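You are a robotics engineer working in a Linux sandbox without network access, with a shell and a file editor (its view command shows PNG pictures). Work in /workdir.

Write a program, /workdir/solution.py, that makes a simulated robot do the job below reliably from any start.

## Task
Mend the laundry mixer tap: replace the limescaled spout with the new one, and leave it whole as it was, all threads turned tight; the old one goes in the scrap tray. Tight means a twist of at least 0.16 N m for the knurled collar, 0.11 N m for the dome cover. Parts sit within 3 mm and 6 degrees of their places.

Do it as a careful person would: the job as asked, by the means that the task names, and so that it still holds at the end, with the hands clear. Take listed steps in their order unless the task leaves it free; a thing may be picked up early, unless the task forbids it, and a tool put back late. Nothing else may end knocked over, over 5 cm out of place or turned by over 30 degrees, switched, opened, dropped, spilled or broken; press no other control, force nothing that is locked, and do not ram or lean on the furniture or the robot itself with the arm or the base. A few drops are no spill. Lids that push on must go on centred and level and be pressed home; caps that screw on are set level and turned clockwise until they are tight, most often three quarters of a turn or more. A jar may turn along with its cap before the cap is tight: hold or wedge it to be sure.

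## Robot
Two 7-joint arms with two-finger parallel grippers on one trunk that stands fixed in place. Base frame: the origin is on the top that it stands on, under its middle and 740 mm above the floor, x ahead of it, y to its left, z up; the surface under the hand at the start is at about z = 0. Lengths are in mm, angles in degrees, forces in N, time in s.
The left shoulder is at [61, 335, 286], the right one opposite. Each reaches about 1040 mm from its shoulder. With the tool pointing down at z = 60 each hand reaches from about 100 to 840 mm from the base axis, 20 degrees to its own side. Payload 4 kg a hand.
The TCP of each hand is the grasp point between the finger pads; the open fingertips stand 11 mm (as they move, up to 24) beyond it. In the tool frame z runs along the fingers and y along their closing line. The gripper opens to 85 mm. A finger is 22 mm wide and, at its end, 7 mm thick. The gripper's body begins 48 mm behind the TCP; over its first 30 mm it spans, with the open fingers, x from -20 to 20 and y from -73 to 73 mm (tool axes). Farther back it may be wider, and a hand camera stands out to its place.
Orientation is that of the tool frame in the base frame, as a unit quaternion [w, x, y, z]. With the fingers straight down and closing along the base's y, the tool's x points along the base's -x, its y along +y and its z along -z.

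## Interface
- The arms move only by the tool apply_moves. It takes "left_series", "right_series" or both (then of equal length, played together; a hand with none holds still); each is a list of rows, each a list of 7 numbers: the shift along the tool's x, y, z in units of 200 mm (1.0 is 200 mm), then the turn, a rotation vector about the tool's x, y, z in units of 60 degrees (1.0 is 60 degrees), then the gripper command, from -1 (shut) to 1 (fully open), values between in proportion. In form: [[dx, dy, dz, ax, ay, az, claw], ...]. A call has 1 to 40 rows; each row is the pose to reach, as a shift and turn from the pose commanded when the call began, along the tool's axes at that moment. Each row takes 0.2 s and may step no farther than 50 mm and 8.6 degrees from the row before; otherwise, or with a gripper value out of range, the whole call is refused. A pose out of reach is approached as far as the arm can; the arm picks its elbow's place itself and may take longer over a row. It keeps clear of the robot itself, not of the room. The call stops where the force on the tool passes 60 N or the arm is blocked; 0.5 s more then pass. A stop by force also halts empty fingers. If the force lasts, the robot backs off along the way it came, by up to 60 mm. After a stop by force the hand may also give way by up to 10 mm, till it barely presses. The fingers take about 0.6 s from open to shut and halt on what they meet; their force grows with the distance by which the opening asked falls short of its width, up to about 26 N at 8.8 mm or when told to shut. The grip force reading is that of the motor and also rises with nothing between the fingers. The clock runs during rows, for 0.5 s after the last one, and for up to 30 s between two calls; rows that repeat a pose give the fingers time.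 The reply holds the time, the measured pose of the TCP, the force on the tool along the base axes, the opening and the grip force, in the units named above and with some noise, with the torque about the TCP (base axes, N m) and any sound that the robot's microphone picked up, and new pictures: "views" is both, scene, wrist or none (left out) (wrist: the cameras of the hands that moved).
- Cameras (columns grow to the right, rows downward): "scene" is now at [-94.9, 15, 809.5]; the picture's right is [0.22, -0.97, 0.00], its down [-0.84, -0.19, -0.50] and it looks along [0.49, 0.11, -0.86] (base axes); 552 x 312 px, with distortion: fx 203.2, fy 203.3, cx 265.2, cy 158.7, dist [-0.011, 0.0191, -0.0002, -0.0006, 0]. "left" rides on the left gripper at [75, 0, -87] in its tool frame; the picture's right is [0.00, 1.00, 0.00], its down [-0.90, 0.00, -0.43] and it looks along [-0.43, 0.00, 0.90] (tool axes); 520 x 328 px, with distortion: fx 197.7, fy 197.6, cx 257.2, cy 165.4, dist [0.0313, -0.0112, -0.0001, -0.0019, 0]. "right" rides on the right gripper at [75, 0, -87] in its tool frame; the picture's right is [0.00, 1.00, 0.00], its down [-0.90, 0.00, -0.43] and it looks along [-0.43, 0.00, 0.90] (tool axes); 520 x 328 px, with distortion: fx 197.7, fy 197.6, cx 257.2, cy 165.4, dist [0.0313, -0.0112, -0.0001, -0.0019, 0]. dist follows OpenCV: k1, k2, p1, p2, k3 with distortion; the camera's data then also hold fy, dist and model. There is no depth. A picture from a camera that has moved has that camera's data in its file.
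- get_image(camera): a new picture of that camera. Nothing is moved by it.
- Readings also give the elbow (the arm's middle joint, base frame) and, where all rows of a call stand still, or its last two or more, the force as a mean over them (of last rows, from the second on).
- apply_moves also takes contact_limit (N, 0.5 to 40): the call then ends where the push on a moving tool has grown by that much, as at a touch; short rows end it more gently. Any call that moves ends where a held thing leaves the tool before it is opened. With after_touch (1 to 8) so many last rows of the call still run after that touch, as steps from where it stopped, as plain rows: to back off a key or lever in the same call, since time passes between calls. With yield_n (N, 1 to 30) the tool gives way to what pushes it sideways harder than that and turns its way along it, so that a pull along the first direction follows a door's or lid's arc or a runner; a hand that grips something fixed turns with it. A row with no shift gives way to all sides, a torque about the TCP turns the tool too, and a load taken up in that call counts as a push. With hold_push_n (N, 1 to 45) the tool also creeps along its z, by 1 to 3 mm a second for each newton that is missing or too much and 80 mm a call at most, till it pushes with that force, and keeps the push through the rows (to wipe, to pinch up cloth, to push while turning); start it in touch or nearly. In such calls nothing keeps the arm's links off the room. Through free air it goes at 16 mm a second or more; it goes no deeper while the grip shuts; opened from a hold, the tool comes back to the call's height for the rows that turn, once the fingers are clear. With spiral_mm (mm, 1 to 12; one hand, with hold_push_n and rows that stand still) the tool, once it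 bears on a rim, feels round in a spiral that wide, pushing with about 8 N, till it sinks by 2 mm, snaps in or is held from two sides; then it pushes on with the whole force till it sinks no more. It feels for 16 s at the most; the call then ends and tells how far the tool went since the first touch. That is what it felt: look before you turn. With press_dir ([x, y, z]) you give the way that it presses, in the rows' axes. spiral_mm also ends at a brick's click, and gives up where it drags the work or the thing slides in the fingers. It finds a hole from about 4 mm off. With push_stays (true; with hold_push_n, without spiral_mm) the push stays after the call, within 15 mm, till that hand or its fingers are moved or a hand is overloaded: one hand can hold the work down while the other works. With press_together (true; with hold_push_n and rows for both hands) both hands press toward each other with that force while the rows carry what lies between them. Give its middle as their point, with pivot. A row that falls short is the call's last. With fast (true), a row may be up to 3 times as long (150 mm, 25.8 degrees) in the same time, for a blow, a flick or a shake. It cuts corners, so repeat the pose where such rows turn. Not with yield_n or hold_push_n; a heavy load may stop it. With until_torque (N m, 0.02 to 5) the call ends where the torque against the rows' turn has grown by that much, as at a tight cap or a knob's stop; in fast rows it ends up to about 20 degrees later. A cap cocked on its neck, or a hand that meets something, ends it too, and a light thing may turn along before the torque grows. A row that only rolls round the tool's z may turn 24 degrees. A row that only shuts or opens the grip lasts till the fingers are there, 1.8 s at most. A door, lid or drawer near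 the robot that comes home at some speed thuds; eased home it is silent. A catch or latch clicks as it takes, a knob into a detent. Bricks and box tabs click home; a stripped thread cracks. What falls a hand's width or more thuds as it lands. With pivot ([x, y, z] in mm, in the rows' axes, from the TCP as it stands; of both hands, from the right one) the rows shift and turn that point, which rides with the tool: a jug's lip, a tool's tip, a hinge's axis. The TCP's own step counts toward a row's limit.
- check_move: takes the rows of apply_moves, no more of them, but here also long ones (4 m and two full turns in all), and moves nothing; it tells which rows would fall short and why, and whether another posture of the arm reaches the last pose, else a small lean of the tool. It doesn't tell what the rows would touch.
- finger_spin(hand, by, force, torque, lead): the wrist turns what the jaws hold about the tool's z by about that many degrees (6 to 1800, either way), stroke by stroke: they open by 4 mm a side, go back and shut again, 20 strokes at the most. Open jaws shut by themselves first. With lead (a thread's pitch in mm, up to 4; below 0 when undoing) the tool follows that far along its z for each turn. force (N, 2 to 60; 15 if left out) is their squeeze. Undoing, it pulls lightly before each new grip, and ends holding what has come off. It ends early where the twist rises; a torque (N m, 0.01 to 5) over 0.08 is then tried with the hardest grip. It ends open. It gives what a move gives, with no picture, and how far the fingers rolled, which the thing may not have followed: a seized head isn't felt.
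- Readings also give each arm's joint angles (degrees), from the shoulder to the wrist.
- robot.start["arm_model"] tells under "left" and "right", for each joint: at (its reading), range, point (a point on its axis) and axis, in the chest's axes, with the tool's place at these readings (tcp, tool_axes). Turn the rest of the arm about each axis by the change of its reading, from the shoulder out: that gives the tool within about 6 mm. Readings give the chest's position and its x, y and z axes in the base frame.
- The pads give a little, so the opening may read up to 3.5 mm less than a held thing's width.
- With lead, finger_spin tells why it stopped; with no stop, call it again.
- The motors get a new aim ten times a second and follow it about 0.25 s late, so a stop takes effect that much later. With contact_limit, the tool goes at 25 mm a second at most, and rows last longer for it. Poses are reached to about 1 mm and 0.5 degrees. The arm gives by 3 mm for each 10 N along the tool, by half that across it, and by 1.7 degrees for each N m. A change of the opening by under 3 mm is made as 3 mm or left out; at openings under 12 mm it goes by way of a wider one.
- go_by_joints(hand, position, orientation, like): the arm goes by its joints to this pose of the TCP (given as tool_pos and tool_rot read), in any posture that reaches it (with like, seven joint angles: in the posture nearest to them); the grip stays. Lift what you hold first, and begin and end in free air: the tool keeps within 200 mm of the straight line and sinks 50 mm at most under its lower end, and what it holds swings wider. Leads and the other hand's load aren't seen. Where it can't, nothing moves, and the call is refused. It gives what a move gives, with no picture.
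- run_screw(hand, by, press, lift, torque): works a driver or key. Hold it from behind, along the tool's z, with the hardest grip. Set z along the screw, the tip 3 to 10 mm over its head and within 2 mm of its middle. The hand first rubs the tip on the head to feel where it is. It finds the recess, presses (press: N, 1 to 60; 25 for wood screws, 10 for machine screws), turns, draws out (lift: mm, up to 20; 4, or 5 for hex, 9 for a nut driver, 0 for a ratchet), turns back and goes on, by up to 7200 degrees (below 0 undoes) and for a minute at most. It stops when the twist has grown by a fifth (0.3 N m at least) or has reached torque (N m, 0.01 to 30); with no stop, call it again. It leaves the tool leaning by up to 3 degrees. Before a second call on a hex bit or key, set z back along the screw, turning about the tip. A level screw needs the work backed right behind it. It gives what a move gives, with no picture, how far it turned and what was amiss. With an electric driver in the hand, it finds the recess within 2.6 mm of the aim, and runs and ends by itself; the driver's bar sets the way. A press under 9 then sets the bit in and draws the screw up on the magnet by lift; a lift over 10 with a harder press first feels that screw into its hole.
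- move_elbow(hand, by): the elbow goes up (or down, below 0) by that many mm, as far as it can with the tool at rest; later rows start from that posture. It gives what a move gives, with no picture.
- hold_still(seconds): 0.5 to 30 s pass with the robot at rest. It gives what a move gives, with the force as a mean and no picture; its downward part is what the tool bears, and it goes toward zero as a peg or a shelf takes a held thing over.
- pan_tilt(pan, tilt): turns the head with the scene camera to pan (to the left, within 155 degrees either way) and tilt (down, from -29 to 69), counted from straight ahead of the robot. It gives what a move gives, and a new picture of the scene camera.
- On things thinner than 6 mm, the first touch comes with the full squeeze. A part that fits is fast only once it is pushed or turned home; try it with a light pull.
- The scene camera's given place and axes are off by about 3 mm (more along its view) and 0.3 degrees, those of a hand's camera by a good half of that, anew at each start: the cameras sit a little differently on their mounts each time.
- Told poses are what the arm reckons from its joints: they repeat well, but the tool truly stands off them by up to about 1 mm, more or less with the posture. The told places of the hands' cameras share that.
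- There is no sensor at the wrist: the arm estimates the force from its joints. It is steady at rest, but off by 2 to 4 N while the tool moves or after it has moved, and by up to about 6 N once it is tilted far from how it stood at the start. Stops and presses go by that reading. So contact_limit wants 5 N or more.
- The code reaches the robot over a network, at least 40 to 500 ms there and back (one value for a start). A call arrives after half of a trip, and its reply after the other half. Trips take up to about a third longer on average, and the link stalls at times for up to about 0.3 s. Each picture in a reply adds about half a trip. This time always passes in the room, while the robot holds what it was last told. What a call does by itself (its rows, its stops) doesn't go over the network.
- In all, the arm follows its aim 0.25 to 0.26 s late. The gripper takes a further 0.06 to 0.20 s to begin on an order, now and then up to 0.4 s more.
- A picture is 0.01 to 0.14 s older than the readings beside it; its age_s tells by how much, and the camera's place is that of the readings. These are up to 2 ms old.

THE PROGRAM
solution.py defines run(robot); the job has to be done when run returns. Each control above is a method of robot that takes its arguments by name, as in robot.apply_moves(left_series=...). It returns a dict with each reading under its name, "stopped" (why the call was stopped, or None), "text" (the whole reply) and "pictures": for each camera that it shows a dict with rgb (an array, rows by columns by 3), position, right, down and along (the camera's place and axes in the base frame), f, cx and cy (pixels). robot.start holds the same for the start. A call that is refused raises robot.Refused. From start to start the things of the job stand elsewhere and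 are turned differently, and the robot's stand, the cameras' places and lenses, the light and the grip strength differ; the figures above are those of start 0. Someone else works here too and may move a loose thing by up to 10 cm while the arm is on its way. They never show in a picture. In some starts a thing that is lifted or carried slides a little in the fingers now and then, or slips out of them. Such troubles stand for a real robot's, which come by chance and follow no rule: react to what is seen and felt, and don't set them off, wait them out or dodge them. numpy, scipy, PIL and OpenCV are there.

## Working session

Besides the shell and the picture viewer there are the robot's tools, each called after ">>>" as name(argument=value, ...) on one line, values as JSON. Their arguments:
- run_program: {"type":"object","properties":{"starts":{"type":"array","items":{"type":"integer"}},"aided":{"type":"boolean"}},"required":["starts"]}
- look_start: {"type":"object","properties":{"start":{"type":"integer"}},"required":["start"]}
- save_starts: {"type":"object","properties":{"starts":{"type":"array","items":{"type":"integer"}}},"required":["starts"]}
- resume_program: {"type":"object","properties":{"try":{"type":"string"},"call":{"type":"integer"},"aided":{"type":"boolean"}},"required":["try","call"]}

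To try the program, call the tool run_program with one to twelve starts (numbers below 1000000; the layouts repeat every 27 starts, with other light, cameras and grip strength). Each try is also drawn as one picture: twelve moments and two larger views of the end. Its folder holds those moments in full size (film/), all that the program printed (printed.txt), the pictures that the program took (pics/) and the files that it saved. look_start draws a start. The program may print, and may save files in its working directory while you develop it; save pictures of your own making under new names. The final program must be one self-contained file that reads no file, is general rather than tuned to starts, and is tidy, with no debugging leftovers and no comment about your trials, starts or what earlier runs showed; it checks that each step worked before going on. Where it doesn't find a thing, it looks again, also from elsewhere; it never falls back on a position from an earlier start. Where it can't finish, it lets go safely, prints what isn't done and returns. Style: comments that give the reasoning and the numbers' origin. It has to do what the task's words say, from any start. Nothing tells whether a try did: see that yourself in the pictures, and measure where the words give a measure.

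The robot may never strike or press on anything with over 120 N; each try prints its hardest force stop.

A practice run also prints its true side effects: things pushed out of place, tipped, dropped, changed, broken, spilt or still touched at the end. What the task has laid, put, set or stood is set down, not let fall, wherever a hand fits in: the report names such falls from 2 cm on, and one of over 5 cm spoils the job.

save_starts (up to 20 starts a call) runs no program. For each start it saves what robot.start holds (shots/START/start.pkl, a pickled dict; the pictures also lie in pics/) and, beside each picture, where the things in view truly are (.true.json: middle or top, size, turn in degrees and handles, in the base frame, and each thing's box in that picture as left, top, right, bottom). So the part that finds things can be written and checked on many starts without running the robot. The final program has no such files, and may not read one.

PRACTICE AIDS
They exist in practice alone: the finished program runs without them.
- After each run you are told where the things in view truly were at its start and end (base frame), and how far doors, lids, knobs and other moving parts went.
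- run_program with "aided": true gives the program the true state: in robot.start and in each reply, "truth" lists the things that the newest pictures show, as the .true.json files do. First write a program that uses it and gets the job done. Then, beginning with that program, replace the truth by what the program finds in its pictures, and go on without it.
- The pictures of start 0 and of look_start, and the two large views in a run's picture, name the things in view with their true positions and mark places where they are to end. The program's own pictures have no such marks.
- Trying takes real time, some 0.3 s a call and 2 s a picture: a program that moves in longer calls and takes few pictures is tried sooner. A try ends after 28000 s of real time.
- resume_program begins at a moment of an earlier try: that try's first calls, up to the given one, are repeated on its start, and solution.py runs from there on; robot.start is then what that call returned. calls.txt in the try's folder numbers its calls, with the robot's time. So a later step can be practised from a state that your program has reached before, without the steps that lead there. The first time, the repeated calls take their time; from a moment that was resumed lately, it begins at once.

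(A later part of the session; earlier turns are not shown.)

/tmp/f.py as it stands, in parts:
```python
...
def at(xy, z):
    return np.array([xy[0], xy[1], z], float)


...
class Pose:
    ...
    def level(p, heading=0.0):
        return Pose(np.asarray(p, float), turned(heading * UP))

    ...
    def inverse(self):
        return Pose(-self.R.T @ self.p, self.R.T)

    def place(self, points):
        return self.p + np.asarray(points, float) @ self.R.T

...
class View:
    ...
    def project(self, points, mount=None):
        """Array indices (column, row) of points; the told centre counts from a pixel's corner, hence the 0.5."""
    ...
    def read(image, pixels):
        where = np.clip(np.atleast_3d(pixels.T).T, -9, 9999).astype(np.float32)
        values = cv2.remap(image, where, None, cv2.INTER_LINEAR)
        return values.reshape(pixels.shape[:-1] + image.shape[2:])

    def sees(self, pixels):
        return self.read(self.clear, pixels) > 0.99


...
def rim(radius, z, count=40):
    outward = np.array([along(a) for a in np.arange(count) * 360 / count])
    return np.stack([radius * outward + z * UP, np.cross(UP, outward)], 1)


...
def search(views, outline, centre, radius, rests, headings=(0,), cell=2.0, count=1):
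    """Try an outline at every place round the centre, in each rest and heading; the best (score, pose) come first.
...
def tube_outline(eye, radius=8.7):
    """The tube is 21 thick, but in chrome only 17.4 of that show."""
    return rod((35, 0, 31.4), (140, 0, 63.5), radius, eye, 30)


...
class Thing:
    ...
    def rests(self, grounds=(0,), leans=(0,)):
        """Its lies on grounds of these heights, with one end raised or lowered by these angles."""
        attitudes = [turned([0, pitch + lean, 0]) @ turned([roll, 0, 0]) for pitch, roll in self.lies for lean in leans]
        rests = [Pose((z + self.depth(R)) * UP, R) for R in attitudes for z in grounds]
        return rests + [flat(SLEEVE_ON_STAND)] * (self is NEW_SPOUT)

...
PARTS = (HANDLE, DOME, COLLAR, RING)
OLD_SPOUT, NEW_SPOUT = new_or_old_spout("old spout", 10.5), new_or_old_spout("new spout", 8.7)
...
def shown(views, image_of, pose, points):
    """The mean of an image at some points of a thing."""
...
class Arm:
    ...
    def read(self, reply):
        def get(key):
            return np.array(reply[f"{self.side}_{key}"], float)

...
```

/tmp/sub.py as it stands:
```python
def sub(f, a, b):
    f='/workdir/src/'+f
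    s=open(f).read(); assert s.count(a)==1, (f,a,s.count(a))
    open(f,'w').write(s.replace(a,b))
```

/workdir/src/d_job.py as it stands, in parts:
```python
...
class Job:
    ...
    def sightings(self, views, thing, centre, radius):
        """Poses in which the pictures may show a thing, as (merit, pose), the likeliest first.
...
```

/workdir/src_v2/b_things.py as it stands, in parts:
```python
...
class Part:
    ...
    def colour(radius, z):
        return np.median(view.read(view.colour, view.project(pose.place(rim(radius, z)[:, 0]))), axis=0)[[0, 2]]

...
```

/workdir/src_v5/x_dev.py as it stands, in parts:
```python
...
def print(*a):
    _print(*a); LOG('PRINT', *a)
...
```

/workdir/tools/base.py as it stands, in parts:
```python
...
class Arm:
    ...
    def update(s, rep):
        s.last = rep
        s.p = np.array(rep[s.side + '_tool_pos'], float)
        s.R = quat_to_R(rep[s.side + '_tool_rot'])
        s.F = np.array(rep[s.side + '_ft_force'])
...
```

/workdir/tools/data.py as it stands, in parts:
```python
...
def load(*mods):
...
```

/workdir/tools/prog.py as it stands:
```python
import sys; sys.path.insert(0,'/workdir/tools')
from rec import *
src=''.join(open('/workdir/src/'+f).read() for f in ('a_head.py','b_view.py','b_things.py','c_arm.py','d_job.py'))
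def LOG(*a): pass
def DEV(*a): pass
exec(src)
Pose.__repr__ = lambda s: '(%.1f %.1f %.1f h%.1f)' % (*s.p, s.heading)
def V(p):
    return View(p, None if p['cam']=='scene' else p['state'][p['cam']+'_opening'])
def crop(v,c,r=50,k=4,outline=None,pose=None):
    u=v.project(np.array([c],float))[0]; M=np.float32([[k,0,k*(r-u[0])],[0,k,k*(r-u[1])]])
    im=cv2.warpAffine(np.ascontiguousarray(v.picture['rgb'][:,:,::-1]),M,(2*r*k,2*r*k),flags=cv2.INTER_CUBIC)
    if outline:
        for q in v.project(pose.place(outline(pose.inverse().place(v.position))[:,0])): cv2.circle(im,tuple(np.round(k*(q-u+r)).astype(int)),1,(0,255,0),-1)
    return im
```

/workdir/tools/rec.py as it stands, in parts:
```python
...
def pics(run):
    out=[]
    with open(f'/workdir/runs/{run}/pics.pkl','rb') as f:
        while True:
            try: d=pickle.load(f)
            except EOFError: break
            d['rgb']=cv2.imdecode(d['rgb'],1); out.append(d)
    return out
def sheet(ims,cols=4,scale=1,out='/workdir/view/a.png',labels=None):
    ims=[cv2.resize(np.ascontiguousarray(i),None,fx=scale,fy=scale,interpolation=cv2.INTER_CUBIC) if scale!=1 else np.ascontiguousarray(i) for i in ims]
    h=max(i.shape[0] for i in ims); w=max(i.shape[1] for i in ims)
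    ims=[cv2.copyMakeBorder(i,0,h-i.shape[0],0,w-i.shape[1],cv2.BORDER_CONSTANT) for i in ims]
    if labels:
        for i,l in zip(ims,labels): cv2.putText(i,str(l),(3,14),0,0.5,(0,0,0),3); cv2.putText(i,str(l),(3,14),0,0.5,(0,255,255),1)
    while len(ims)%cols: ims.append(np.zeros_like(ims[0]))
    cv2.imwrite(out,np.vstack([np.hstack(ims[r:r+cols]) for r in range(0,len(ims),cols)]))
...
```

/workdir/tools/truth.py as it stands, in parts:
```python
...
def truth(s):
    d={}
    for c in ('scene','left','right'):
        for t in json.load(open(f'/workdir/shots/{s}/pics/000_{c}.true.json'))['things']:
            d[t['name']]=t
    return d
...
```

```bash
cd /workdir && cp /tmp/sp.pkl /tmp/sub.py tools/ 2>/dev/null; cat > /tmp/c11.py <<'EOF'
exec(open('/workdir/tools/prog.py').read())
import pickle
cases=pickle.load(open('/tmp/sp.pkl','rb'))
print(len(cases), cases[0].keys())
cnt={}; ims=[]; labs=[]
for c in cases:
    t=c['truth'].get('new spout' if c['which']=='new' else 'limescaled spout')
    if not t: continue
    key=(c['run'],c['which'],t['tilt']); cnt[key]=cnt.get(key,0)+1
    if cnt[key]>1: continue
    print(key,t['centre'],c['pose'])
    if t['tilt'] in (12,172) and len(ims)<20:
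        v=V(c['ps'][1]); z=v.position[2]
        r=int(130*200/z)
        ims.append(cv2.resize(crop(v,t['centre'],r,3),(360,360))); labs.append('%s %s %d'%(c['run'][1:],c['which'],t['tilt']))
sheet(ims,5,1,labels=labs)
EOF
python /tmp/c11.py
```

```text
98 dict_keys(['run', 'which', 'pose', 'ps', 'truth'])
('032_start12', 'old', 178) [294.0, 97.0, 37.0] [323.7, 167.7, 78.6, -112.9, 179.0]
('032_start12', 'old', 172) [568.0, 15.0, 25.0] [639.7, 58.2, 54.8, -148.5, 172.0]
('032_start12', 'old', 12) [580.0, 275.0, 27.0] [653.7, 233.0, 4.9, 150.0, 12.0]
('032_start12', 'new', 91) [269.0, -148.0, 19.0] [350.1, -165.2, 23.7, 139.1, 90.0]
('032_start12', 'new', 12) [575.0, 20.0, 27.0] [648.3, 61.9, 4.9, -149.4, 12.0]
('032_start13', 'old', 35) [286.0, 86.0, 55.0] [373.8, 87.4, 63.3, 173.8, 34.0]
('032_start13', 'old', 12) [464.0, -439.0, 27.0] [539.1, -396.8, 4.9, -150.6, 12.0]
('032_start13', 'new', 0) [272.0, -266.0, 59.0] [351.6, -220.2, 22.2, -149.8, 16.0]
('032_start13', 'new', 12) [599.0, 409.0, 27.0] [599.3, 334.9, 54.8, 89.3, 172.0]
('032_start13', 'new', 172) [468.0, -451.0, 25.0] [550.7, -451.0, 54.8, 177.3, 172.0]
('032_start15', 'old', 90) [301.0, 329.0, 23.0] [219.9, 365.3, 23.7, 2.8, 90.0]
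('032_start15', 'old', 12) [158.0, 209.0, 27.0] [241.5, 209.9, 4.9, -179.6, 12.0]
('032_start16', 'old', 12) [351.0, 193.0, 31.0] [435.6, 182.1, 4.9, 171.9, 12.0]
('032_start16', 'new', 172) [304.0, -180.0, 25.0] [392.4, -206.9, 4.9, 164.5, 12.0]
('032_start16', 'new', 12) [407.0, -399.0, 27.0] [492.5, -398.7, 4.9, 179.8, 12.0]
('032_start17', 'old', 25) [283.0, -148.0, 150.0] [371.0, -149.7, 146.6, 178.9, 25.0]
('032_start17', 'old', 12) [338.0, -544.0, 27.0] [411.0, -586.1, 4.9, 149.8, 12.0]
('032_start17', 'new', 32) [285.0, -170.0, 148.0] [369.2, -150.5, 151.6, -164.2, 32.0]
('032_start17', 'new', 12) [614.0, 131.0, 27.0] [571.8, 57.5, 4.9, 60.8, 12.0]
('032_start18', 'old', 9) [237.0, 50.0, 160.0] [321.0, 49.1, 132.6, 179.9, 9.0]
('032_start18', 'old', 12) [569.0, 267.0, 27.0] [643.8, 225.1, 4.9, 150.8, 12.0]
('032_start18', 'new', 0) [227.0, -171.0, 59.0] [304.4, -164.8, 20.0, -175.9, 0.0]
('032_start19', 'old', 106) [268.0, 19.0, 31.0] [288.2, 100.1, 59.4, -131.1, 108.0]
('032_start20', 'old', 26) [233.0, -50.0, 150.0] [320.5, -50.0, 148.9, 179.9, 25.0]
('032_start20', 'old', 12) [623.0, 192.0, 27.0] [664.7, 117.5, 4.9, 119.3, 12.0]
('032_start20', 'new', 29) [233.0, -52.0, 149.0] [333.0, -50.3, 105.3, 179.1, 14.0]
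('032_start20', 'new', 12) [394.0, -453.0, 27.0] [351.7, -526.9, 4.9, 63.0, 12.0]
('032_start22', 'old', 2) [291.0, -101.0, 135.0] [371.0, -99.7, 98.9, -179.3, 3.0]
('032_start22', 'old', 12) [398.0, -260.0, 27.0] [482.1, -260.9, 4.9, 179.5, 12.0]
('032_start23', 'old', 12) [529.0, 256.0, 31.0] [613.7, 243.8, 4.9, 171.1, 12.0]
('032_start23', 'new', 32) [333.0, -53.0, 148.0] [435.1, -53.6, 108.8, -179.8, 18.0]
('032_start23', 'new', 33) [333.0, -53.0, 147.0] [409.0, -49.0, 153.3, 178.9, 21.0]
('032_start23', 'new', 12) [574.0, 63.0, 27.0] [645.7, 20.1, 4.9, 148.5, 12.0]
('033_start11', 'old', 27) [333.0, -50.0, 150.0] [417.5, -49.6, 143.2, -178.6, 24.0]
('033_start11', 'old', 12) [401.0, 365.0, 27.0] [473.7, 407.0, 4.9, -150.0, 12.0]
('033_start11', 'new', 0) [438.0, -227.0, 59.0] [513.6, -242.9, 20.0, 167.7, 0.0]
('033_start12', 'old', 90) [124.0, 79.0, 19.0] [37.6, 94.2, 23.7, -37.1, 90.0]
('033_start12', 'old', 12) [569.0, 14.0, 27.0] [642.4, 56.6, 4.9, -149.9, 12.0]
('033_start12', 'new', 154) [272.0, -148.0, 33.0] [337.8, -193.8, 68.6, 132.8, 157.0]
('033_start12', 'new', 172) [625.0, 267.0, 25.0] [706.2, 255.3, 54.8, 170.3, 172.0]
('033_start12', 'new', 12) [572.0, 15.0, 27.0] [646.3, 55.8, 4.9, -150.5, 12.0]
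('033_start14', 'old', 2) [291.0, 2.0, 128.0] [373.5, -1.2, 95.0, 179.0, 5.0]
('033_start14', 'old', 12) [389.0, -431.0, 27.0] [462.6, -472.7, 4.9, 150.3, 12.0]
('033_start14', 'new', 90) [250.0, -179.0, 19.0] [315.5, -228.0, 23.7, 170.5, 90.0]
('033_start14', 'new', 12) [393.0, -435.0, 27.0] [457.9, -471.9, 54.8, 150.6, 172.0]
('033_start14', 'new', 172) [616.0, 159.0, 25.0] [687.4, 118.6, 54.8, 149.0, 172.0]
('033_start15', 'old', 90) [289.0, 263.0, 37.0] [245.5, 339.8, 29.6, -87.6, 92.0]
('033_start15', 'old', 94) [106.0, 163.0, 23.0] [135.7, 244.8, 23.7, -137.6, 90.0]
('033_start15', 'old', 13) [439.0, 417.0, 29.0] [513.0, 375.8, 4.9, 150.3, 12.0]
('033_start15', 'new', 26) [183.0, 52.0, 150.0] [277.8, 53.6, 126.5, 177.3, 13.0]
('033_start15', 'new', 12) [551.0, 360.0, 27.0] [625.5, 320.1, 4.9, 150.3, 12.0]
('033_start17', 'old', 10) [287.0, -151.0, 161.0] [370.2, -150.3, 134.5, -178.8, 10.0]
('033_start17', 'old', 12) [578.0, -70.0, 27.0] [662.1, -69.9, 4.9, 179.8, 12.0]
('033_start17', 'new', 104) [247.0, -39.0, 31.0] [290.7, 31.4, 51.7, -148.7, 102.0]
('033_start17', 'new', 90) [349.0, -543.0, 19.0] [433.5, -526.4, 23.7, 164.6, 90.0]
('033_start17', 'new', 12) [573.0, 79.0, 27.0] [615.0, 4.6, 4.9, 119.9, 12.0]
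('033_start19', 'old', 102) [339.0, 49.0, 32.0] [421.7, 59.7, 60.5, -144.8, 105.0]
('033_start19', 'old', 90) [392.0, -427.0, 18.0] [477.6, -445.3, 23.7, -164.6, 90.0]
('033_start19', 'old', 12) [409.0, 299.0, 27.0] [494.2, 298.6, 4.9, 180.0, 12.0]
('033_start19', 'new', 90) [356.0, -319.0, 30.0] [422.0, -369.7, 23.7, 116.5, 90.0]
('033_start19', 'new', 99) [482.0, 237.0, 22.0] [567.7, 246.1, 23.7, 158.5, 90.0]
('033_start19', 'new', 12) [399.0, -398.0, 27.0] [474.7, -398.4, 54.8, 179.5, 172.0]
('033_start19', 'new', 172) [427.0, 291.0, 25.0] [509.5, 291.8, 54.8, 179.5, 172.0]
('033_start22', 'old', 2) [291.0, -101.0, 136.0] [371.2, -99.9, 100.5, -179.3, 3.0]
('033_start22', 'old', 12) [438.0, -261.0, 27.0] [522.8, -261.9, 4.9, 179.5, 12.0]
('033_start22', 'new', 90) [389.0, -298.0, 19.0] [472.9, -323.9, 23.7, -170.7, 90.0]
```

View /workdir/view/a.png

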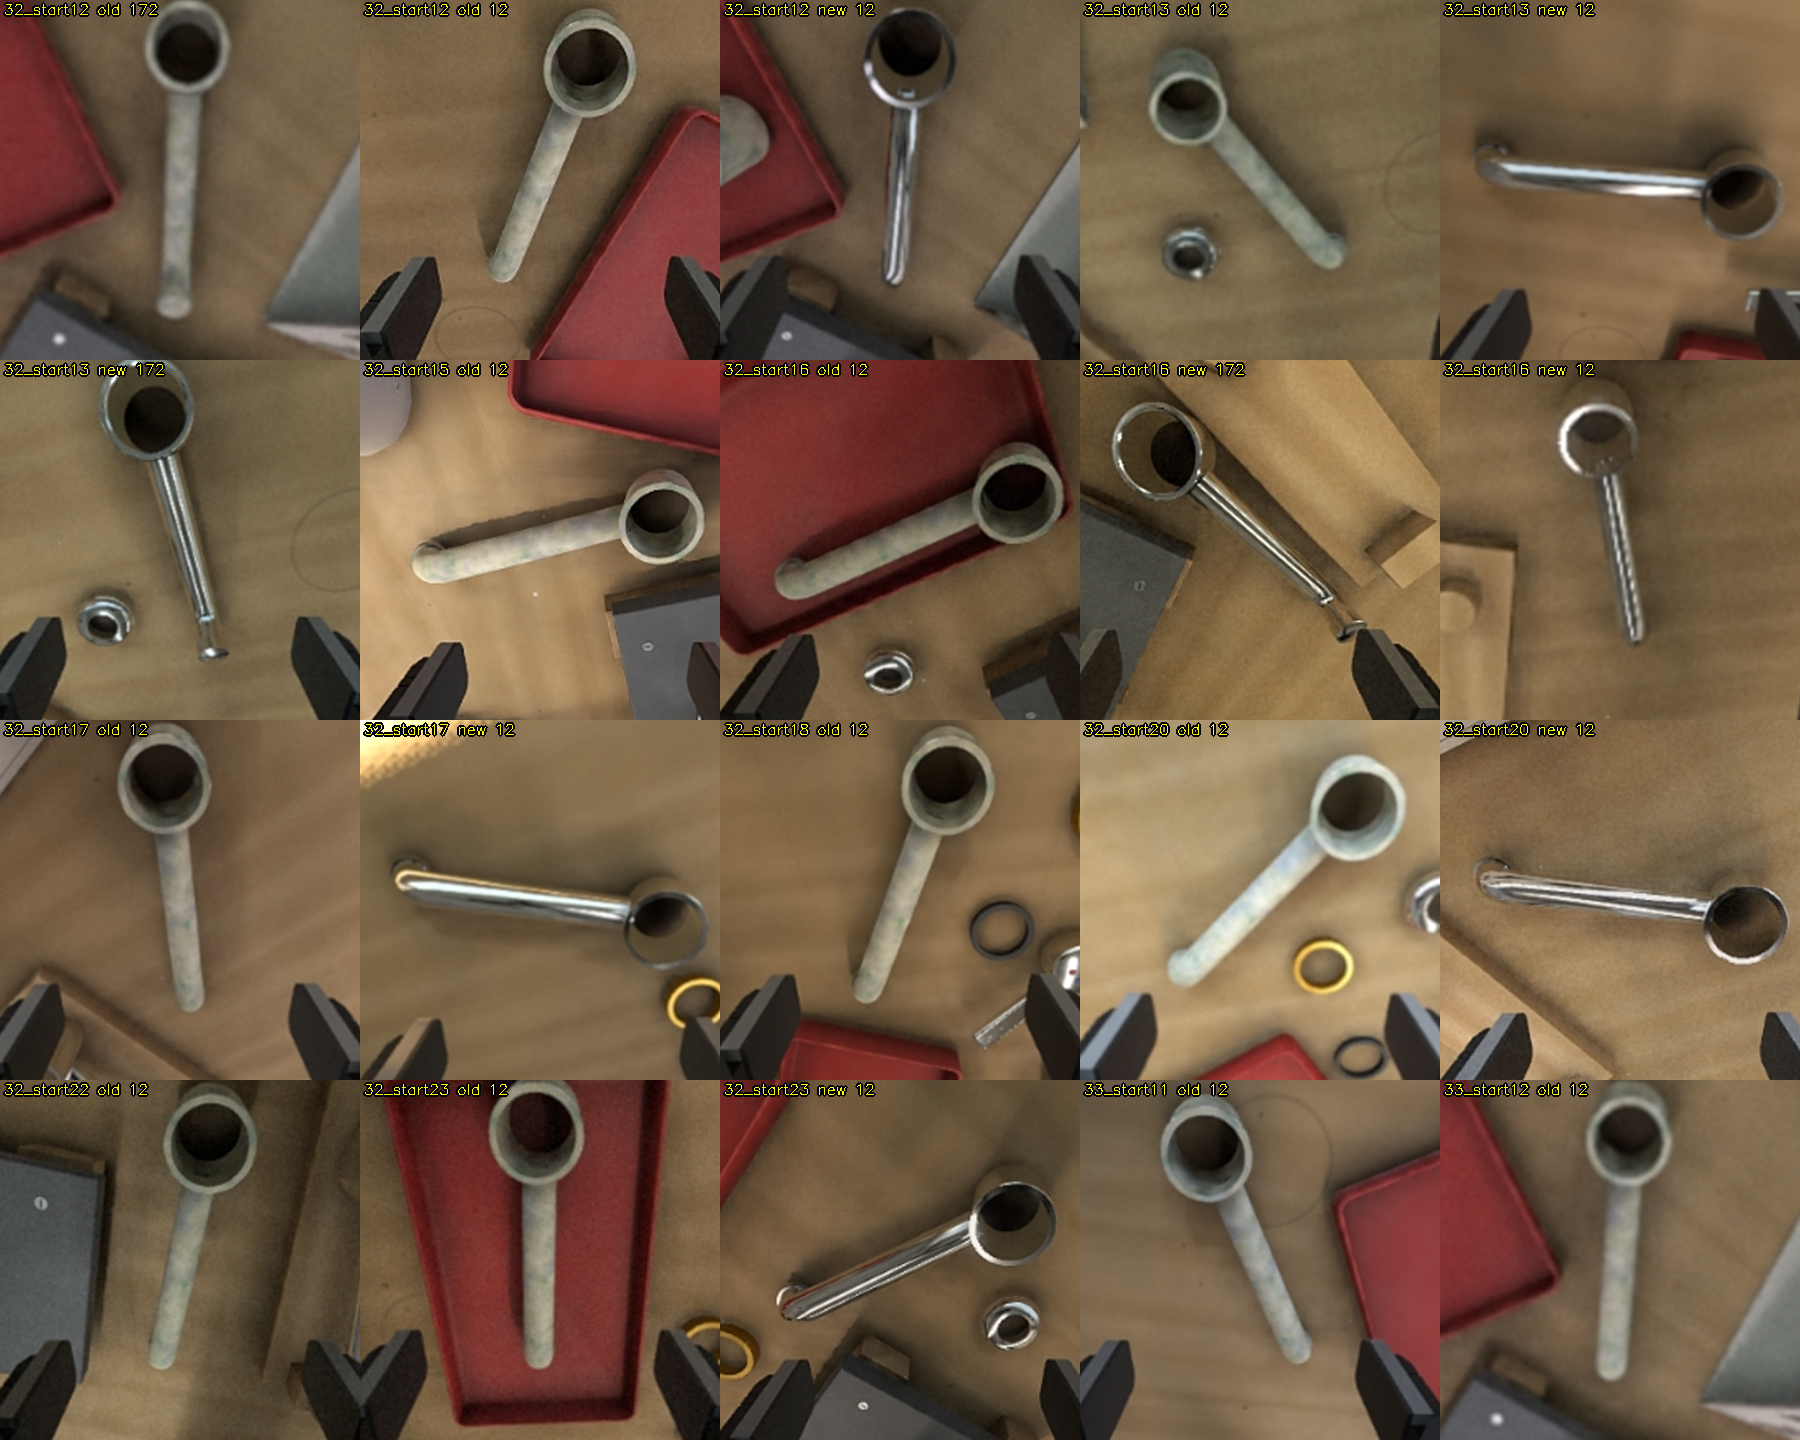

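```bash
cd /workdir && nproc && free -g | head -2 && cat > tools/cases.py <<'EOF'
"""all sightings of the recorded runs: pictures, truth, the job's state"""
import sys,re,glob,pickle,numpy as np
sys.path.insert(0,'/workdir/tools')
def raw(run):
    out={}
    with open(f'/workdir/runs/{run}/pics.pkl','rb') as f:
        while True:
            try: d=pickle.load(f)
            except EOFError: break
            out[d['n']]=d
    return out
def pose(s): return [float(x) for x in re.search(r'\((\S+) (\S+) (\S+) h(\S+)\)',s).groups()]
cases=[]
for batch in sys.argv[1:]:
  for d in sorted(glob.glob(f'/workdir/runs/{batch}_start*')):
    run=d.split('/')[-1]; P=raw(run); last=[]; st={}; before=[]; seen={}
    for l in open(d+'/log.txt'):
        m=re.match(r'#(\d+) pic (\w+) (\S+)',l)
        if m and 'circle' in m.group(3):
            last.append(int(m.group(1)))
            if 'circle<survey' in m.group(3): before=last[-4:]
        if l.startswith(('TAP','STEM')): st['tap']=pose(l)
        if l.startswith('TRAY '): st['tray']=pose(l)
        if l.startswith('SPOUT'): st['stand']=pose(l)
        m=re.match(r'SIGHT (.*?) (170|50) (\S+) (\(.*?\)) t(\d+)',l)
        if m:
            ps=[P[n] for n in last[-3:]]; truth={}
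            for p in ps: truth.update({t['name']:t for t in p['truth'] or []})
            c=dict(run=run,name=m.group(1),radius=int(m.group(2)),merit=float(m.group(3)),pose=pose(m.group(4))+[float(m.group(5))],ps=last[-3:],before=before,truth=truth,**st)
            key=(c['name'],c['radius'],tuple(np.round(np.array(c['pose'][:2])/25)),round(c['pose'][4]/20))
            if key in seen: continue
            seen[key]=1; cases.append(c)
    pickle.dump({n:P[n] for c in cases if c['run']==run for n in c['ps']+c['before']},open(f'/tmp/pics_{run}.pkl','wb'))
pickle.dump(cases,open('/tmp/cases.pkl','wb')); print(len(cases))
import collections; print(collections.Counter((c['name'],c['radius']) for c in cases))
EOF
python tools/cases.py 030 032 033
```

```text
2
               total        used        free      shared  buff/cache   available
Mem:               3           0           3           0           0           3
759
Counter({('new spout', 170): 113, ('handle', 170): 99, ('handle', 50): 87, ('collar', 170): 81, ('glide ring', 170): 81, ('new spout', 50): 64, ('old spout', 170): 60, ('glide ring', 50): 60, ('old spout', 50): 40, ('dome cover', 170): 32, ('collar', 50): 22, ('dome cover', 50): 20})
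```

```bash
cd /workdir && cat > tools/cs.py <<'EOF'
exec(open('/workdir/tools/prog.py').read())
import pickle
CASES=pickle.load(open('/tmp/cases.pkl','rb'))
TN={'handle':'tap handle','dome cover':'dome cover','collar':'knurled collar','glide ring':'glide ring','old spout':'limescaled spout','new spout':'new spout'}
MIDS={'tap handle':(38,0,19.5),'new spout':(78,0,39),'limescaled spout':(78,0,39),'dome cover':(0,0,9),'knurled collar':(0,0,6),'glide ring':(0,0,4)}
TH={t.name:t for t in (*PARTS,OLD_SPOUT,NEW_SPOUT)}
@functools.lru_cache(1)
def store(run): return pickle.load(open(f'/tmp/pics_{run}.pkl','rb'))
def views_of(c,key='ps'):
    out=[]
    for n in c[key]:
        p=dict(store(c['run'])[n]); p['rgb']=cv2.imdecode(p['rgb'],1); out.append(V(p))
    return out
def job_of(c):
    j=Job.__new__(Job); L=lambda q,z=None: Pose.level([q[0],q[1],q[2] if z is None else z],q[3])
    j.tap,j.tray,j.stand=L(c['tap']),L(c['tray'],4),L(c['stand']); j.laid={}; j.misses=[]; j.clutter=None; j.before=views_of(c,'before')
    class A: pass
    j.arms=[A(),A()]
    for a,s in zip(j.arms,(1,-1)): a.shoulder=np.array([61,335*s,286.])
    return j
def what(c,thing,pose,tol=12):
    """name of the true thing at this pose and tilt error"""
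    mid=pose.place(MIDS[TN[thing.name]])
    d,n=min([(np.linalg.norm(mid-np.array(t['centre'])),n) for n,t in c['truth'].items() if n in MIDS] or [(999,'')])
    return n,d,(pose.tilt-c['truth'][n]['tilt'] if n else 0)
EOF
cat > /tmp/d1.py <<'EOF'
exec(open('/workdir/tools/cs.py').read())
import time,sys
k=int(sys.argv[1]); out=[]
for i,c in enumerate(CASES):
    if i%2!=k or c['radius']!=50: continue
    j=job_of(c); vs=views_of(c); thing=TH[c['name']]
    names=[c['name']]+({'new spout':['old spout'],'old spout':['new spout'],'dome cover':['glide ring','collar'],'collar':['glide ring','dome cover'],'glide ring':['dome cover','collar'],'handle':['dome cover','glide ring']}[c['name']])
    for name in names:
        f=j.sightings(vs,TH[name],at(c['pose'],0),30)
        out.append((i,name,[(m,p.p,p.R) for m,p in f[:10]]))
pickle.dump(out,open(f'/tmp/d1_{k}.pkl','wb'))
EOF
time (export OMP_NUM_THREADS=1; python /tmp/d1.py 0 & python /tmp/d1.py 1; wait)
```

```text
Still running in the background as job /tmp/bash_jobs.1000/3221e43c5472 (pid 9850).
```

```bash
cd /workdir && cat /tmp/bash_jobs.1000/3221e43c5472/std*; cat > /tmp/d2.py <<'EOF'
exec(open('/workdir/tools/cs.py').read())
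import collections
out=sorted(pickle.load(open('/tmp/d1_0.pkl','rb'))+pickle.load(open('/tmp/d1_1.pkl','rb')),key=lambda o:o[0])
def bright(v): return v.colour[...,0]
def streak(views,pose):
    vals=[]
    for v in views:
        eye=pose.inverse().place(v.position)
        pts=np.concatenate([tube_outline(eye,r)[:,0].reshape(2,-1,3) for r in (1,3,5)])
        px=v.project(pose.place(pts)); ok=v.sees(px).all(0)
        vals.append(v.read(bright(v),px).std(0)[ok])
    vals=np.concatenate(vals); return np.median(vals) if len(vals) else 0
def dark(views,pose,h):
    wall,ground=(shown(views,bright,pose,rim(r,z)[:,0]) for r,z in ((22.5,h),(36,0)))
    return wall-ground, wall
rows=collections.defaultdict(list); lasti=None
for i,name,f in out:
    c=CASES[i]
    if i!=lasti: vs=views_of(c); lasti=i
    th=TH[name]
    for rank,(m,p,R) in enumerate(f):
        if m<0.4: continue
        P=Pose(p,R); n,d,dt=what(c,th,P)
        if d>60: n='none'
        good=d<8 and abs(dt)<15
        if 'spout' in name: rows[(name,n,good)].append((streak(vs,P),))
        elif name in('glide ring','collar','dome cover') and rank==0: rows[(name,n,d<8)].append((*dark(vs,P,th.height if P.tilt<90 else 0),m))
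for k in sorted(rows):
    a=np.array(rows[k]); print(k,len(a),*[np.round(np.percentile(x,[0,10,50,90,100]),2) for x in a.T])
EOF
python /tmp/d2.py
```

```text
real	19m57.607s
user	27m32.186s
sys	0m1.048s
('collar', 'dome cover', np.True_) 11 [-0.09  0.    0.04  0.11  0.28] [4.41 4.5  4.59 4.88 4.92] [0.4  0.4  0.42 0.47 0.49]
('collar', 'glide ring', np.True_) 16 [-0.58 -0.57 -0.52 -0.29 -0.1 ] [4.08 4.09 4.17 4.34 4.54] [0.46 0.49 0.6  0.67 0.7 ]
('collar', 'knurled collar', np.False_) 1 [-0.25 -0.25 -0.25 -0.25 -0.25] [4.2 4.2 4.2 4.2 4.2] [0.62 0.62 0.62 0.62 0.62]
('collar', 'knurled collar', np.True_) 27 [-0.47 -0.33 -0.14 -0.05  0.11] [4.17 4.29 4.56 4.7  4.88] [0.44 0.49 0.77 0.9  0.93]
('collar', 'none', False) 2 [-0.17 -0.14 -0.02  0.1   0.13] [4.46 4.47 4.48 4.49 4.49] [0.41 0.42 0.44 0.46 0.47]
('dome cover', 'dome cover', np.True_) 22 [-0.17 -0.14 -0.06  0.06  0.15] [4.38 4.45 4.55 4.81 5.07] [0.62 0.65 0.85 0.91 1.01]
('dome cover', 'glide ring', np.False_) 1 [-0.28 -0.28 -0.28 -0.28 -0.28] [4.24 4.24 4.24 4.24 4.24] [0.43 0.43 0.43 0.43 0.43]
('dome cover', 'glide ring', np.True_) 18 [-0.52 -0.46 -0.39 -0.21 -0.09] [4.15 4.2  4.28 4.51 4.64] [0.42 0.49 0.55 0.6  0.67]
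('dome cover', 'knurled collar', np.True_) 23 [-0.52 -0.36 -0.17 -0.08 -0.  ] [4.16 4.27 4.51 4.66 4.74] [0.4  0.41 0.45 0.61 0.67]
('dome cover', 'none', np.False_) 11 [-0.29 -0.24 -0.06  0.6   0.79] [4.23 4.39 4.68 5.02 5.06] [0.41 0.41 0.42 0.5  0.75]
('dome cover', 'tap handle', np.False_) 28 [-0.18 -0.07  0.06  0.11  0.18] [4.44 4.5  4.7  4.81 5.04] [0.42 0.43 0.47 0.56 0.58]
('dome cover', 'tap handle', np.True_) 1 [-0.08 -0.08 -0.08 -0.08 -0.08] [4.49 4.49 4.49 4.49 4.49] [0.45 0.45 0.45 0.45 0.45]
('glide ring', 'dome cover', np.False_) 1 [0.2 0.2 0.2 0.2 0.2] [4.68 4.68 4.68 4.68 4.68] [0.6 0.6 0.6 0.6 0.6]
('glide ring', 'dome cover', np.True_) 21 [-0.07 -0.06  0.05  0.11  0.25] [4.45 4.54 4.65 4.91 5.15] [0.41 0.46 0.51 0.59 0.64]
('glide ring', 'glide ring', np.False_) 2 [-0.31 -0.3  -0.25 -0.2  -0.19] [4.21 4.21 4.24 4.27 4.28] [0.42 0.42 0.42 0.42 0.43]
('glide ring', 'glide ring', np.True_) 20 [-0.61 -0.6  -0.55 -0.2  -0.11] [4.02 4.07 4.17 4.3  4.47] [0.45 0.5  0.9  0.97 1.02]
('glide ring', 'knurled collar', np.False_) 7 [-0.41 -0.39 -0.31 -0.26 -0.25] [4.29 4.3  4.36 4.39 4.4 ] [0.42 0.45 0.51 0.58 0.58]
('glide ring', 'knurled collar', np.True_) 19 [-0.58 -0.43 -0.17 -0.02  0.11] [4.08 4.21 4.55 4.7  4.88] [0.43 0.45 0.5  0.7  0.72]
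('glide ring', 'none', False) 5 [-0.15 -0.11  0.11  0.22  0.28] [4.34 4.35 4.48 4.53 4.55] [0.42 0.43 0.51 0.57 0.6 ]
('glide ring', 'tap handle', np.False_) 27 [-0.24 -0.04  0.12  0.19  0.21] [4.48 4.51 4.69 4.85 5.13] [0.4  0.42 0.47 0.5  0.54]
('new spout', 'limescaled spout', np.False_) 117 [0.03 0.04 0.06 0.09 0.11]
('new spout', 'limescaled spout', True) 101 [0.02 0.03 0.05 0.07 0.09]
('new spout', 'new spout', np.False_) 170 [0.08 0.12 0.19 0.27 0.38]
('new spout', 'new spout', True) 78 [0.11 0.16 0.23 0.28 0.34]
('new spout', 'none', np.False_) 14 [0.02 0.05 0.08 0.11 0.12]
('old spout', 'limescaled spout', np.False_) 122 [0.03 0.03 0.06 0.08 0.13]
('old spout', 'limescaled spout', True) 129 [0.02 0.03 0.06 0.08 0.09]
('old spout', 'new spout', np.False_) 122 [0.05 0.13 0.19 0.26 0.39]
('old spout', 'new spout', True) 53 [0.12 0.13 0.21 0.27 0.37]
('old spout', 'none', np.False_) 11 [0.05 0.05 0.07 0.07 0.08]
```

```bash
cd /workdir && cat > /tmp/d3.py <<'EOF'
exec(open('/workdir/tools/cs.py').read())
import collections
out=sorted(pickle.load(open('/tmp/d1_0.pkl','rb'))+pickle.load(open('/tmp/d1_1.pkl','rb')),key=lambda o:o[0])
near={}
for i,name,f in out:
    if 'spout' in name: near.setdefault(i,[]).extend((name,m,Pose(p,R)) for m,p,R in f if m>0.4)
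def prof(views,pose,radii):
    vals=[]
    for v in views:
        eye=pose.inverse().place(v.position)
        sides=np.array([tube_outline(eye,r)[:,0].reshape(2,-1,3) for r in radii])
        pts=np.concatenate([sides[::-1,0],sides[:,1]])
        px=v.project(pose.place(pts)); ok=v.sees(px).all(0)
        vals.append(v.read(v.colour[...,0],px)[:,ok])
    return np.concatenate(vals,1)
def feats(views,pose):
    a=prof(views,pose,(1,3,5)); b=prof(views,pose,(0.75,2.25,3.75,5.25,6.75)); 
    if a.shape[1]<5 or b.shape[1]<5: return None
    def res(a,deg):
        x=np.linspace(-1,1,len(a)); A=np.vander(x,deg+1); return (a-A@np.linalg.lstsq(A,a,rcond=None)[0]).std(0)
    return np.median(a.std(0)),np.median(res(a,1)),np.median(b.std(0)),np.median(res(b,1)),np.median(res(b,2)),np.percentile(a.std(0),70),np.median(abs(np.diff(a,axis=0)).mean(0))
rows=collections.defaultdict(list)
for i,c in enumerate(CASES):
    if 'spout' not in c['name']: continue
    vs=views_of(c); th=TH[c['name']]
    if c['radius']==50: cand=near.get(i,[])
    else:
        cand=[]
        for rest in th.rests():
            if abs(rest.tilt-c['pose'][4])<1 and c['merit']>0.4:
                cand.append((c['name'],c['merit'],Pose.level([*c['pose'][:2],0],c['pose'][3])@rest))
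        cand=sorted(cand,key=lambda k:what(c,th,k[2])[1])[:1]
    for name,m,P in cand:
        n,d,dt=what(c,TH[name],P)
        f=feats(vs,P)
        if d<60 and 'spout' in n and f: rows[(c['radius'],n,bool(d<8 and abs(dt)<15))].append(f)
for k in sorted(rows):
    a=np.array(rows[k]); print(k,len(a)); print('   ',*[np.round(np.percentile(x,[0,5,50] if 'new' in k[1] else [50,95,100]),3) for x in a.T])
EOF
time python /tmp/d3.py
```

```text
(50, 'limescaled spout', False) 239
    [0.057 0.091 0.125] [0.023 0.035 0.042] [0.076 0.122 0.171] [0.039 0.063 0.082] [0.011 0.022 0.032] [0.079 0.146 0.255] [0.036 0.054 0.073]
(50, 'limescaled spout', True) 230
    [0.056 0.083 0.092] [0.02  0.025 0.028] [0.074 0.108 0.116] [0.034 0.043 0.044] [0.01  0.013 0.016] [0.073 0.107 0.143] [0.035 0.049 0.054]
(50, 'new spout', False) 292
    [0.054 0.111 0.193] [0.032 0.063 0.121] [0.084 0.124 0.212] [0.053 0.079 0.135] [0.032 0.059 0.109] [0.123 0.143 0.224] [0.044 0.096 0.155]
(50, 'new spout', True) 131
    [0.106 0.118 0.222] [0.052 0.088 0.136] [0.125 0.137 0.24 ] [0.075 0.096 0.161] [0.065 0.076 0.138] [0.136 0.146 0.249] [0.095 0.121 0.185]
(170, 'limescaled spout', False) 5
    [0.05  0.099 0.108] [0.024 0.032 0.032] [0.063 0.151 0.165] [0.039 0.056 0.056] [0.013 0.014 0.015] [0.141 0.19  0.191] [0.032 0.059 0.064]
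(170, 'limescaled spout', True) 31
    [0.054 0.091 0.099] [0.021 0.025 0.033] [0.075 0.123 0.144] [0.035 0.047 0.075] [0.008 0.012 0.026] [0.075 0.113 0.184] [0.034 0.054 0.057]
(170, 'new spout', False) 15
    [0.092 0.103 0.186] [0.048 0.048 0.086] [0.136 0.136 0.201] [0.068 0.081 0.11 ] [0.038 0.041 0.071] [0.128 0.143 0.233] [0.06 0.08 0.13]
(170, 'new spout', True) 29
    [0.097 0.103 0.165] [0.05  0.059 0.097] [0.116 0.123 0.181] [0.07  0.074 0.109] [0.029 0.046 0.083] [0.119 0.128 0.181] [0.067 0.08  0.126]
real	0m11.267s
user	0m10.729s
sys	0m0.591s
```

```bash
cd /workdir && cat > /tmp/d4.py <<'EOF'
exec(open('/workdir/tools/cs.py').read())
import collections
out=sorted(pickle.load(open('/tmp/d1_0.pkl','rb'))+pickle.load(open('/tmp/d1_1.pkl','rb')),key=lambda o:o[0])
res=[]
for i,name,f in out:
    c=CASES[i]
    if name!=c['name'] or not f: continue
    vs=views_of(c); th=TH[name]; row=[]
    for m,p,R in f:
        P=Pose(p,R); n,d,dt=what(c,th,P)
        if name in('collar','glide ring'): dt=min(abs(dt),abs(P.tilt-180+c['truth'][n]['tilt'])) if n else 0
        s=search(vs,th.outline,P.p,0,[P.rest],[P.heading],2.0)[0][0]
        s1=search(vs,th.outline,P.p,0,[P.rest],[P.heading],1.25)[0][0]
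        row.append((m,s,s1,n==TN[name],d,dt,P.tilt))
    res.append((i,name,np.array(row,float)))
pickle.dump(res,open('/tmp/d4.pkl','wb'))
EOF
time python /tmp/d4.py; cat > /tmp/d5.py <<'EOF'
import pickle,numpy as np,collections
res=pickle.load(open('/tmp/d4.pkl','rb')); C=pickle.load(open('/tmp/cases.pkl','rb'))
for col in (1,2):
  for k in (0,0.5,1,2,4,100):
    cnt=collections.Counter(); tot=collections.Counter()
    for i,name,a in res:
        good=(a[:,3]>0)&(a[:,4]<8)&(abs(a[:,5])<15)
        if not good.any(): continue
        tot[name]+=1; cnt[name]+=good[np.argmax(a[:,0]+k*a[:,col])]
    print(col,k,{n:'%d/%d'%(cnt[n],tot[n]) for n in sorted(tot)})
for k in (0,1,2):
  for grp in (('new spout','old spout'),('handle',),('dome cover','collar','glide ring')):
    g=[];b=[]
    for i,name,a in res:
        if name not in grp: continue
        j=np.argmax(a[:,0]+k*a[:,1]); v=(a[j,0]+k*a[j,1])/(1+k)
        (g if a[j,3]>0 and a[j,4]<15 else b).append(v)
    print(k,grp,len(g),np.round(np.percentile(g,[0,5,20,50]),2),len(b),np.round(np.percentile(b,[50,80,95,100]),2))
EOF
python /tmp/d5.py
```

```text
Still running in the background as job /tmp/bash_jobs.1000/e20e9c41799f (pid 10158).
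```

```bash
cd /workdir && cat /tmp/bash_jobs.1000/e20e9c41799f/std*; cat > /tmp/d6.py <<'EOF'
exec(open('/workdir/tools/cs.py').read())
cs=[c for c in CASES if c['run']=='033_start22' and c['name']=='new spout'][2:4]
ims=[]
for c in cs:
    print(c['radius'],c['merit'],c['pose'])
    P=[Pose.level([*c['pose'][:2],0],c['pose'][3])@r for r in NEW_SPOUT.rests()[1:3]]
    P=min(P,key=lambda p:what(c,NEW_SPOUT,p)[1])
    for v in views_of(c): ims.append(crop(v,P.place([78,0,39]),130,2,NEW_SPOUT.outline,P))
sheet(ims,3)
EOF
python /tmp/d6.py
```

```text
real	12m28.895s
user	12m7.061s
sys	0m16.110s
1 0 {'collar': '20/21', 'dome cover': '18/19', 'glide ring': '20/24', 'handle': '28/31', 'new spout': '31/46', 'old spout': '35/37'}
1 0.5 {'collar': '20/21', 'dome cover': '19/19', 'glide ring': '20/24', 'handle': '29/31', 'new spout': '32/46', 'old spout': '36/37'}
1 1 {'collar': '21/21', 'dome cover': '19/19', 'glide ring': '20/24', 'handle': '29/31', 'new spout': '33/46', 'old spout': '36/37'}
1 2 {'collar': '21/21', 'dome cover': '19/19', 'glide ring': '21/24', 'handle': '29/31', 'new spout': '32/46', 'old spout': '36/37'}
1 4 {'collar': '21/21', 'dome cover': '19/19', 'glide ring': '21/24', 'handle': '30/31', 'new spout': '33/46', 'old spout': '36/37'}
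1 100 {'collar': '19/21', 'dome cover': '16/19', 'glide ring': '19/24', 'handle': '29/31', 'new spout': '34/46', 'old spout': '35/37'}
2 0 {'collar': '20/21', 'dome cover': '18/19', 'glide ring': '20/24', 'handle': '28/31', 'new spout': '31/46', 'old spout': '35/37'}
2 0.5 {'collar': '20/21', 'dome cover': '19/19', 'glide ring': '21/24', 'handle': '29/31', 'new spout': '32/46', 'old spout': '36/37'}
2 1 {'collar': '21/21', 'dome cover': '19/19', 'glide ring': '21/24', 'handle': '29/31', 'new spout': '33/46', 'old spout': '36/37'}
2 2 {'collar': '21/21', 'dome cover': '19/19', 'glide ring': '22/24', 'handle': '30/31', 'new spout': '33/46', 'old spout': '36/37'}
2 4 {'collar': '21/21', 'dome cover': '19/19', 'glide ring': '23/24', 'handle': '30/31', 'new spout': '32/46', 'old spout': '36/37'}
2 100 {'collar': '20/21', 'dome cover': '19/19', 'glide ring': '20/24', 'handle': '29/31', 'new spout': '34/46', 'old spout': '34/37'}
0 ('new spout', 'old spout') 81 [0.31 0.48 0.59 0.68] 23 [0.38 0.48 0.65 0.73]
0 ('handle',) 28 [0.43 0.52 0.61 0.76] 51 [0.37 0.42 0.51 0.59]
0 ('dome cover', 'collar', 'glide ring') 62 [0.42 0.47 0.64 0.83] 33 [0.36 0.55 0.71 0.75]
1 ('new spout', 'old spout') 83 [0.35 0.51 0.64 0.72] 21 [0.38 0.59 0.73 0.74]
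1 ('handle',) 29 [0.52 0.52 0.63 0.73] 50 [0.42 0.45 0.48 0.52]
1 ('dome cover', 'collar', 'glide ring') 63 [0.36 0.44 0.71 0.83] 32 [0.28 0.58 0.73 0.75]
2 ('new spout', 'old spout') 84 [0.38 0.51 0.66 0.74] 20 [0.37 0.67 0.75 0.76]
2 ('handle',) 29 [0.51 0.57 0.65 0.71] 50 [0.45 0.47 0.49 0.55]
2 ('dome cover', 'collar', 'glide ring') 64 [0.34 0.43 0.76 0.83] 31 [0.26 0.6  0.75 0.79]
170 0.63 [496.7, -566.1, 23.7, 168.2, 90.0]
50 0.46 [499.5, -566.3, 23.7, 167.0, 90.0]
```

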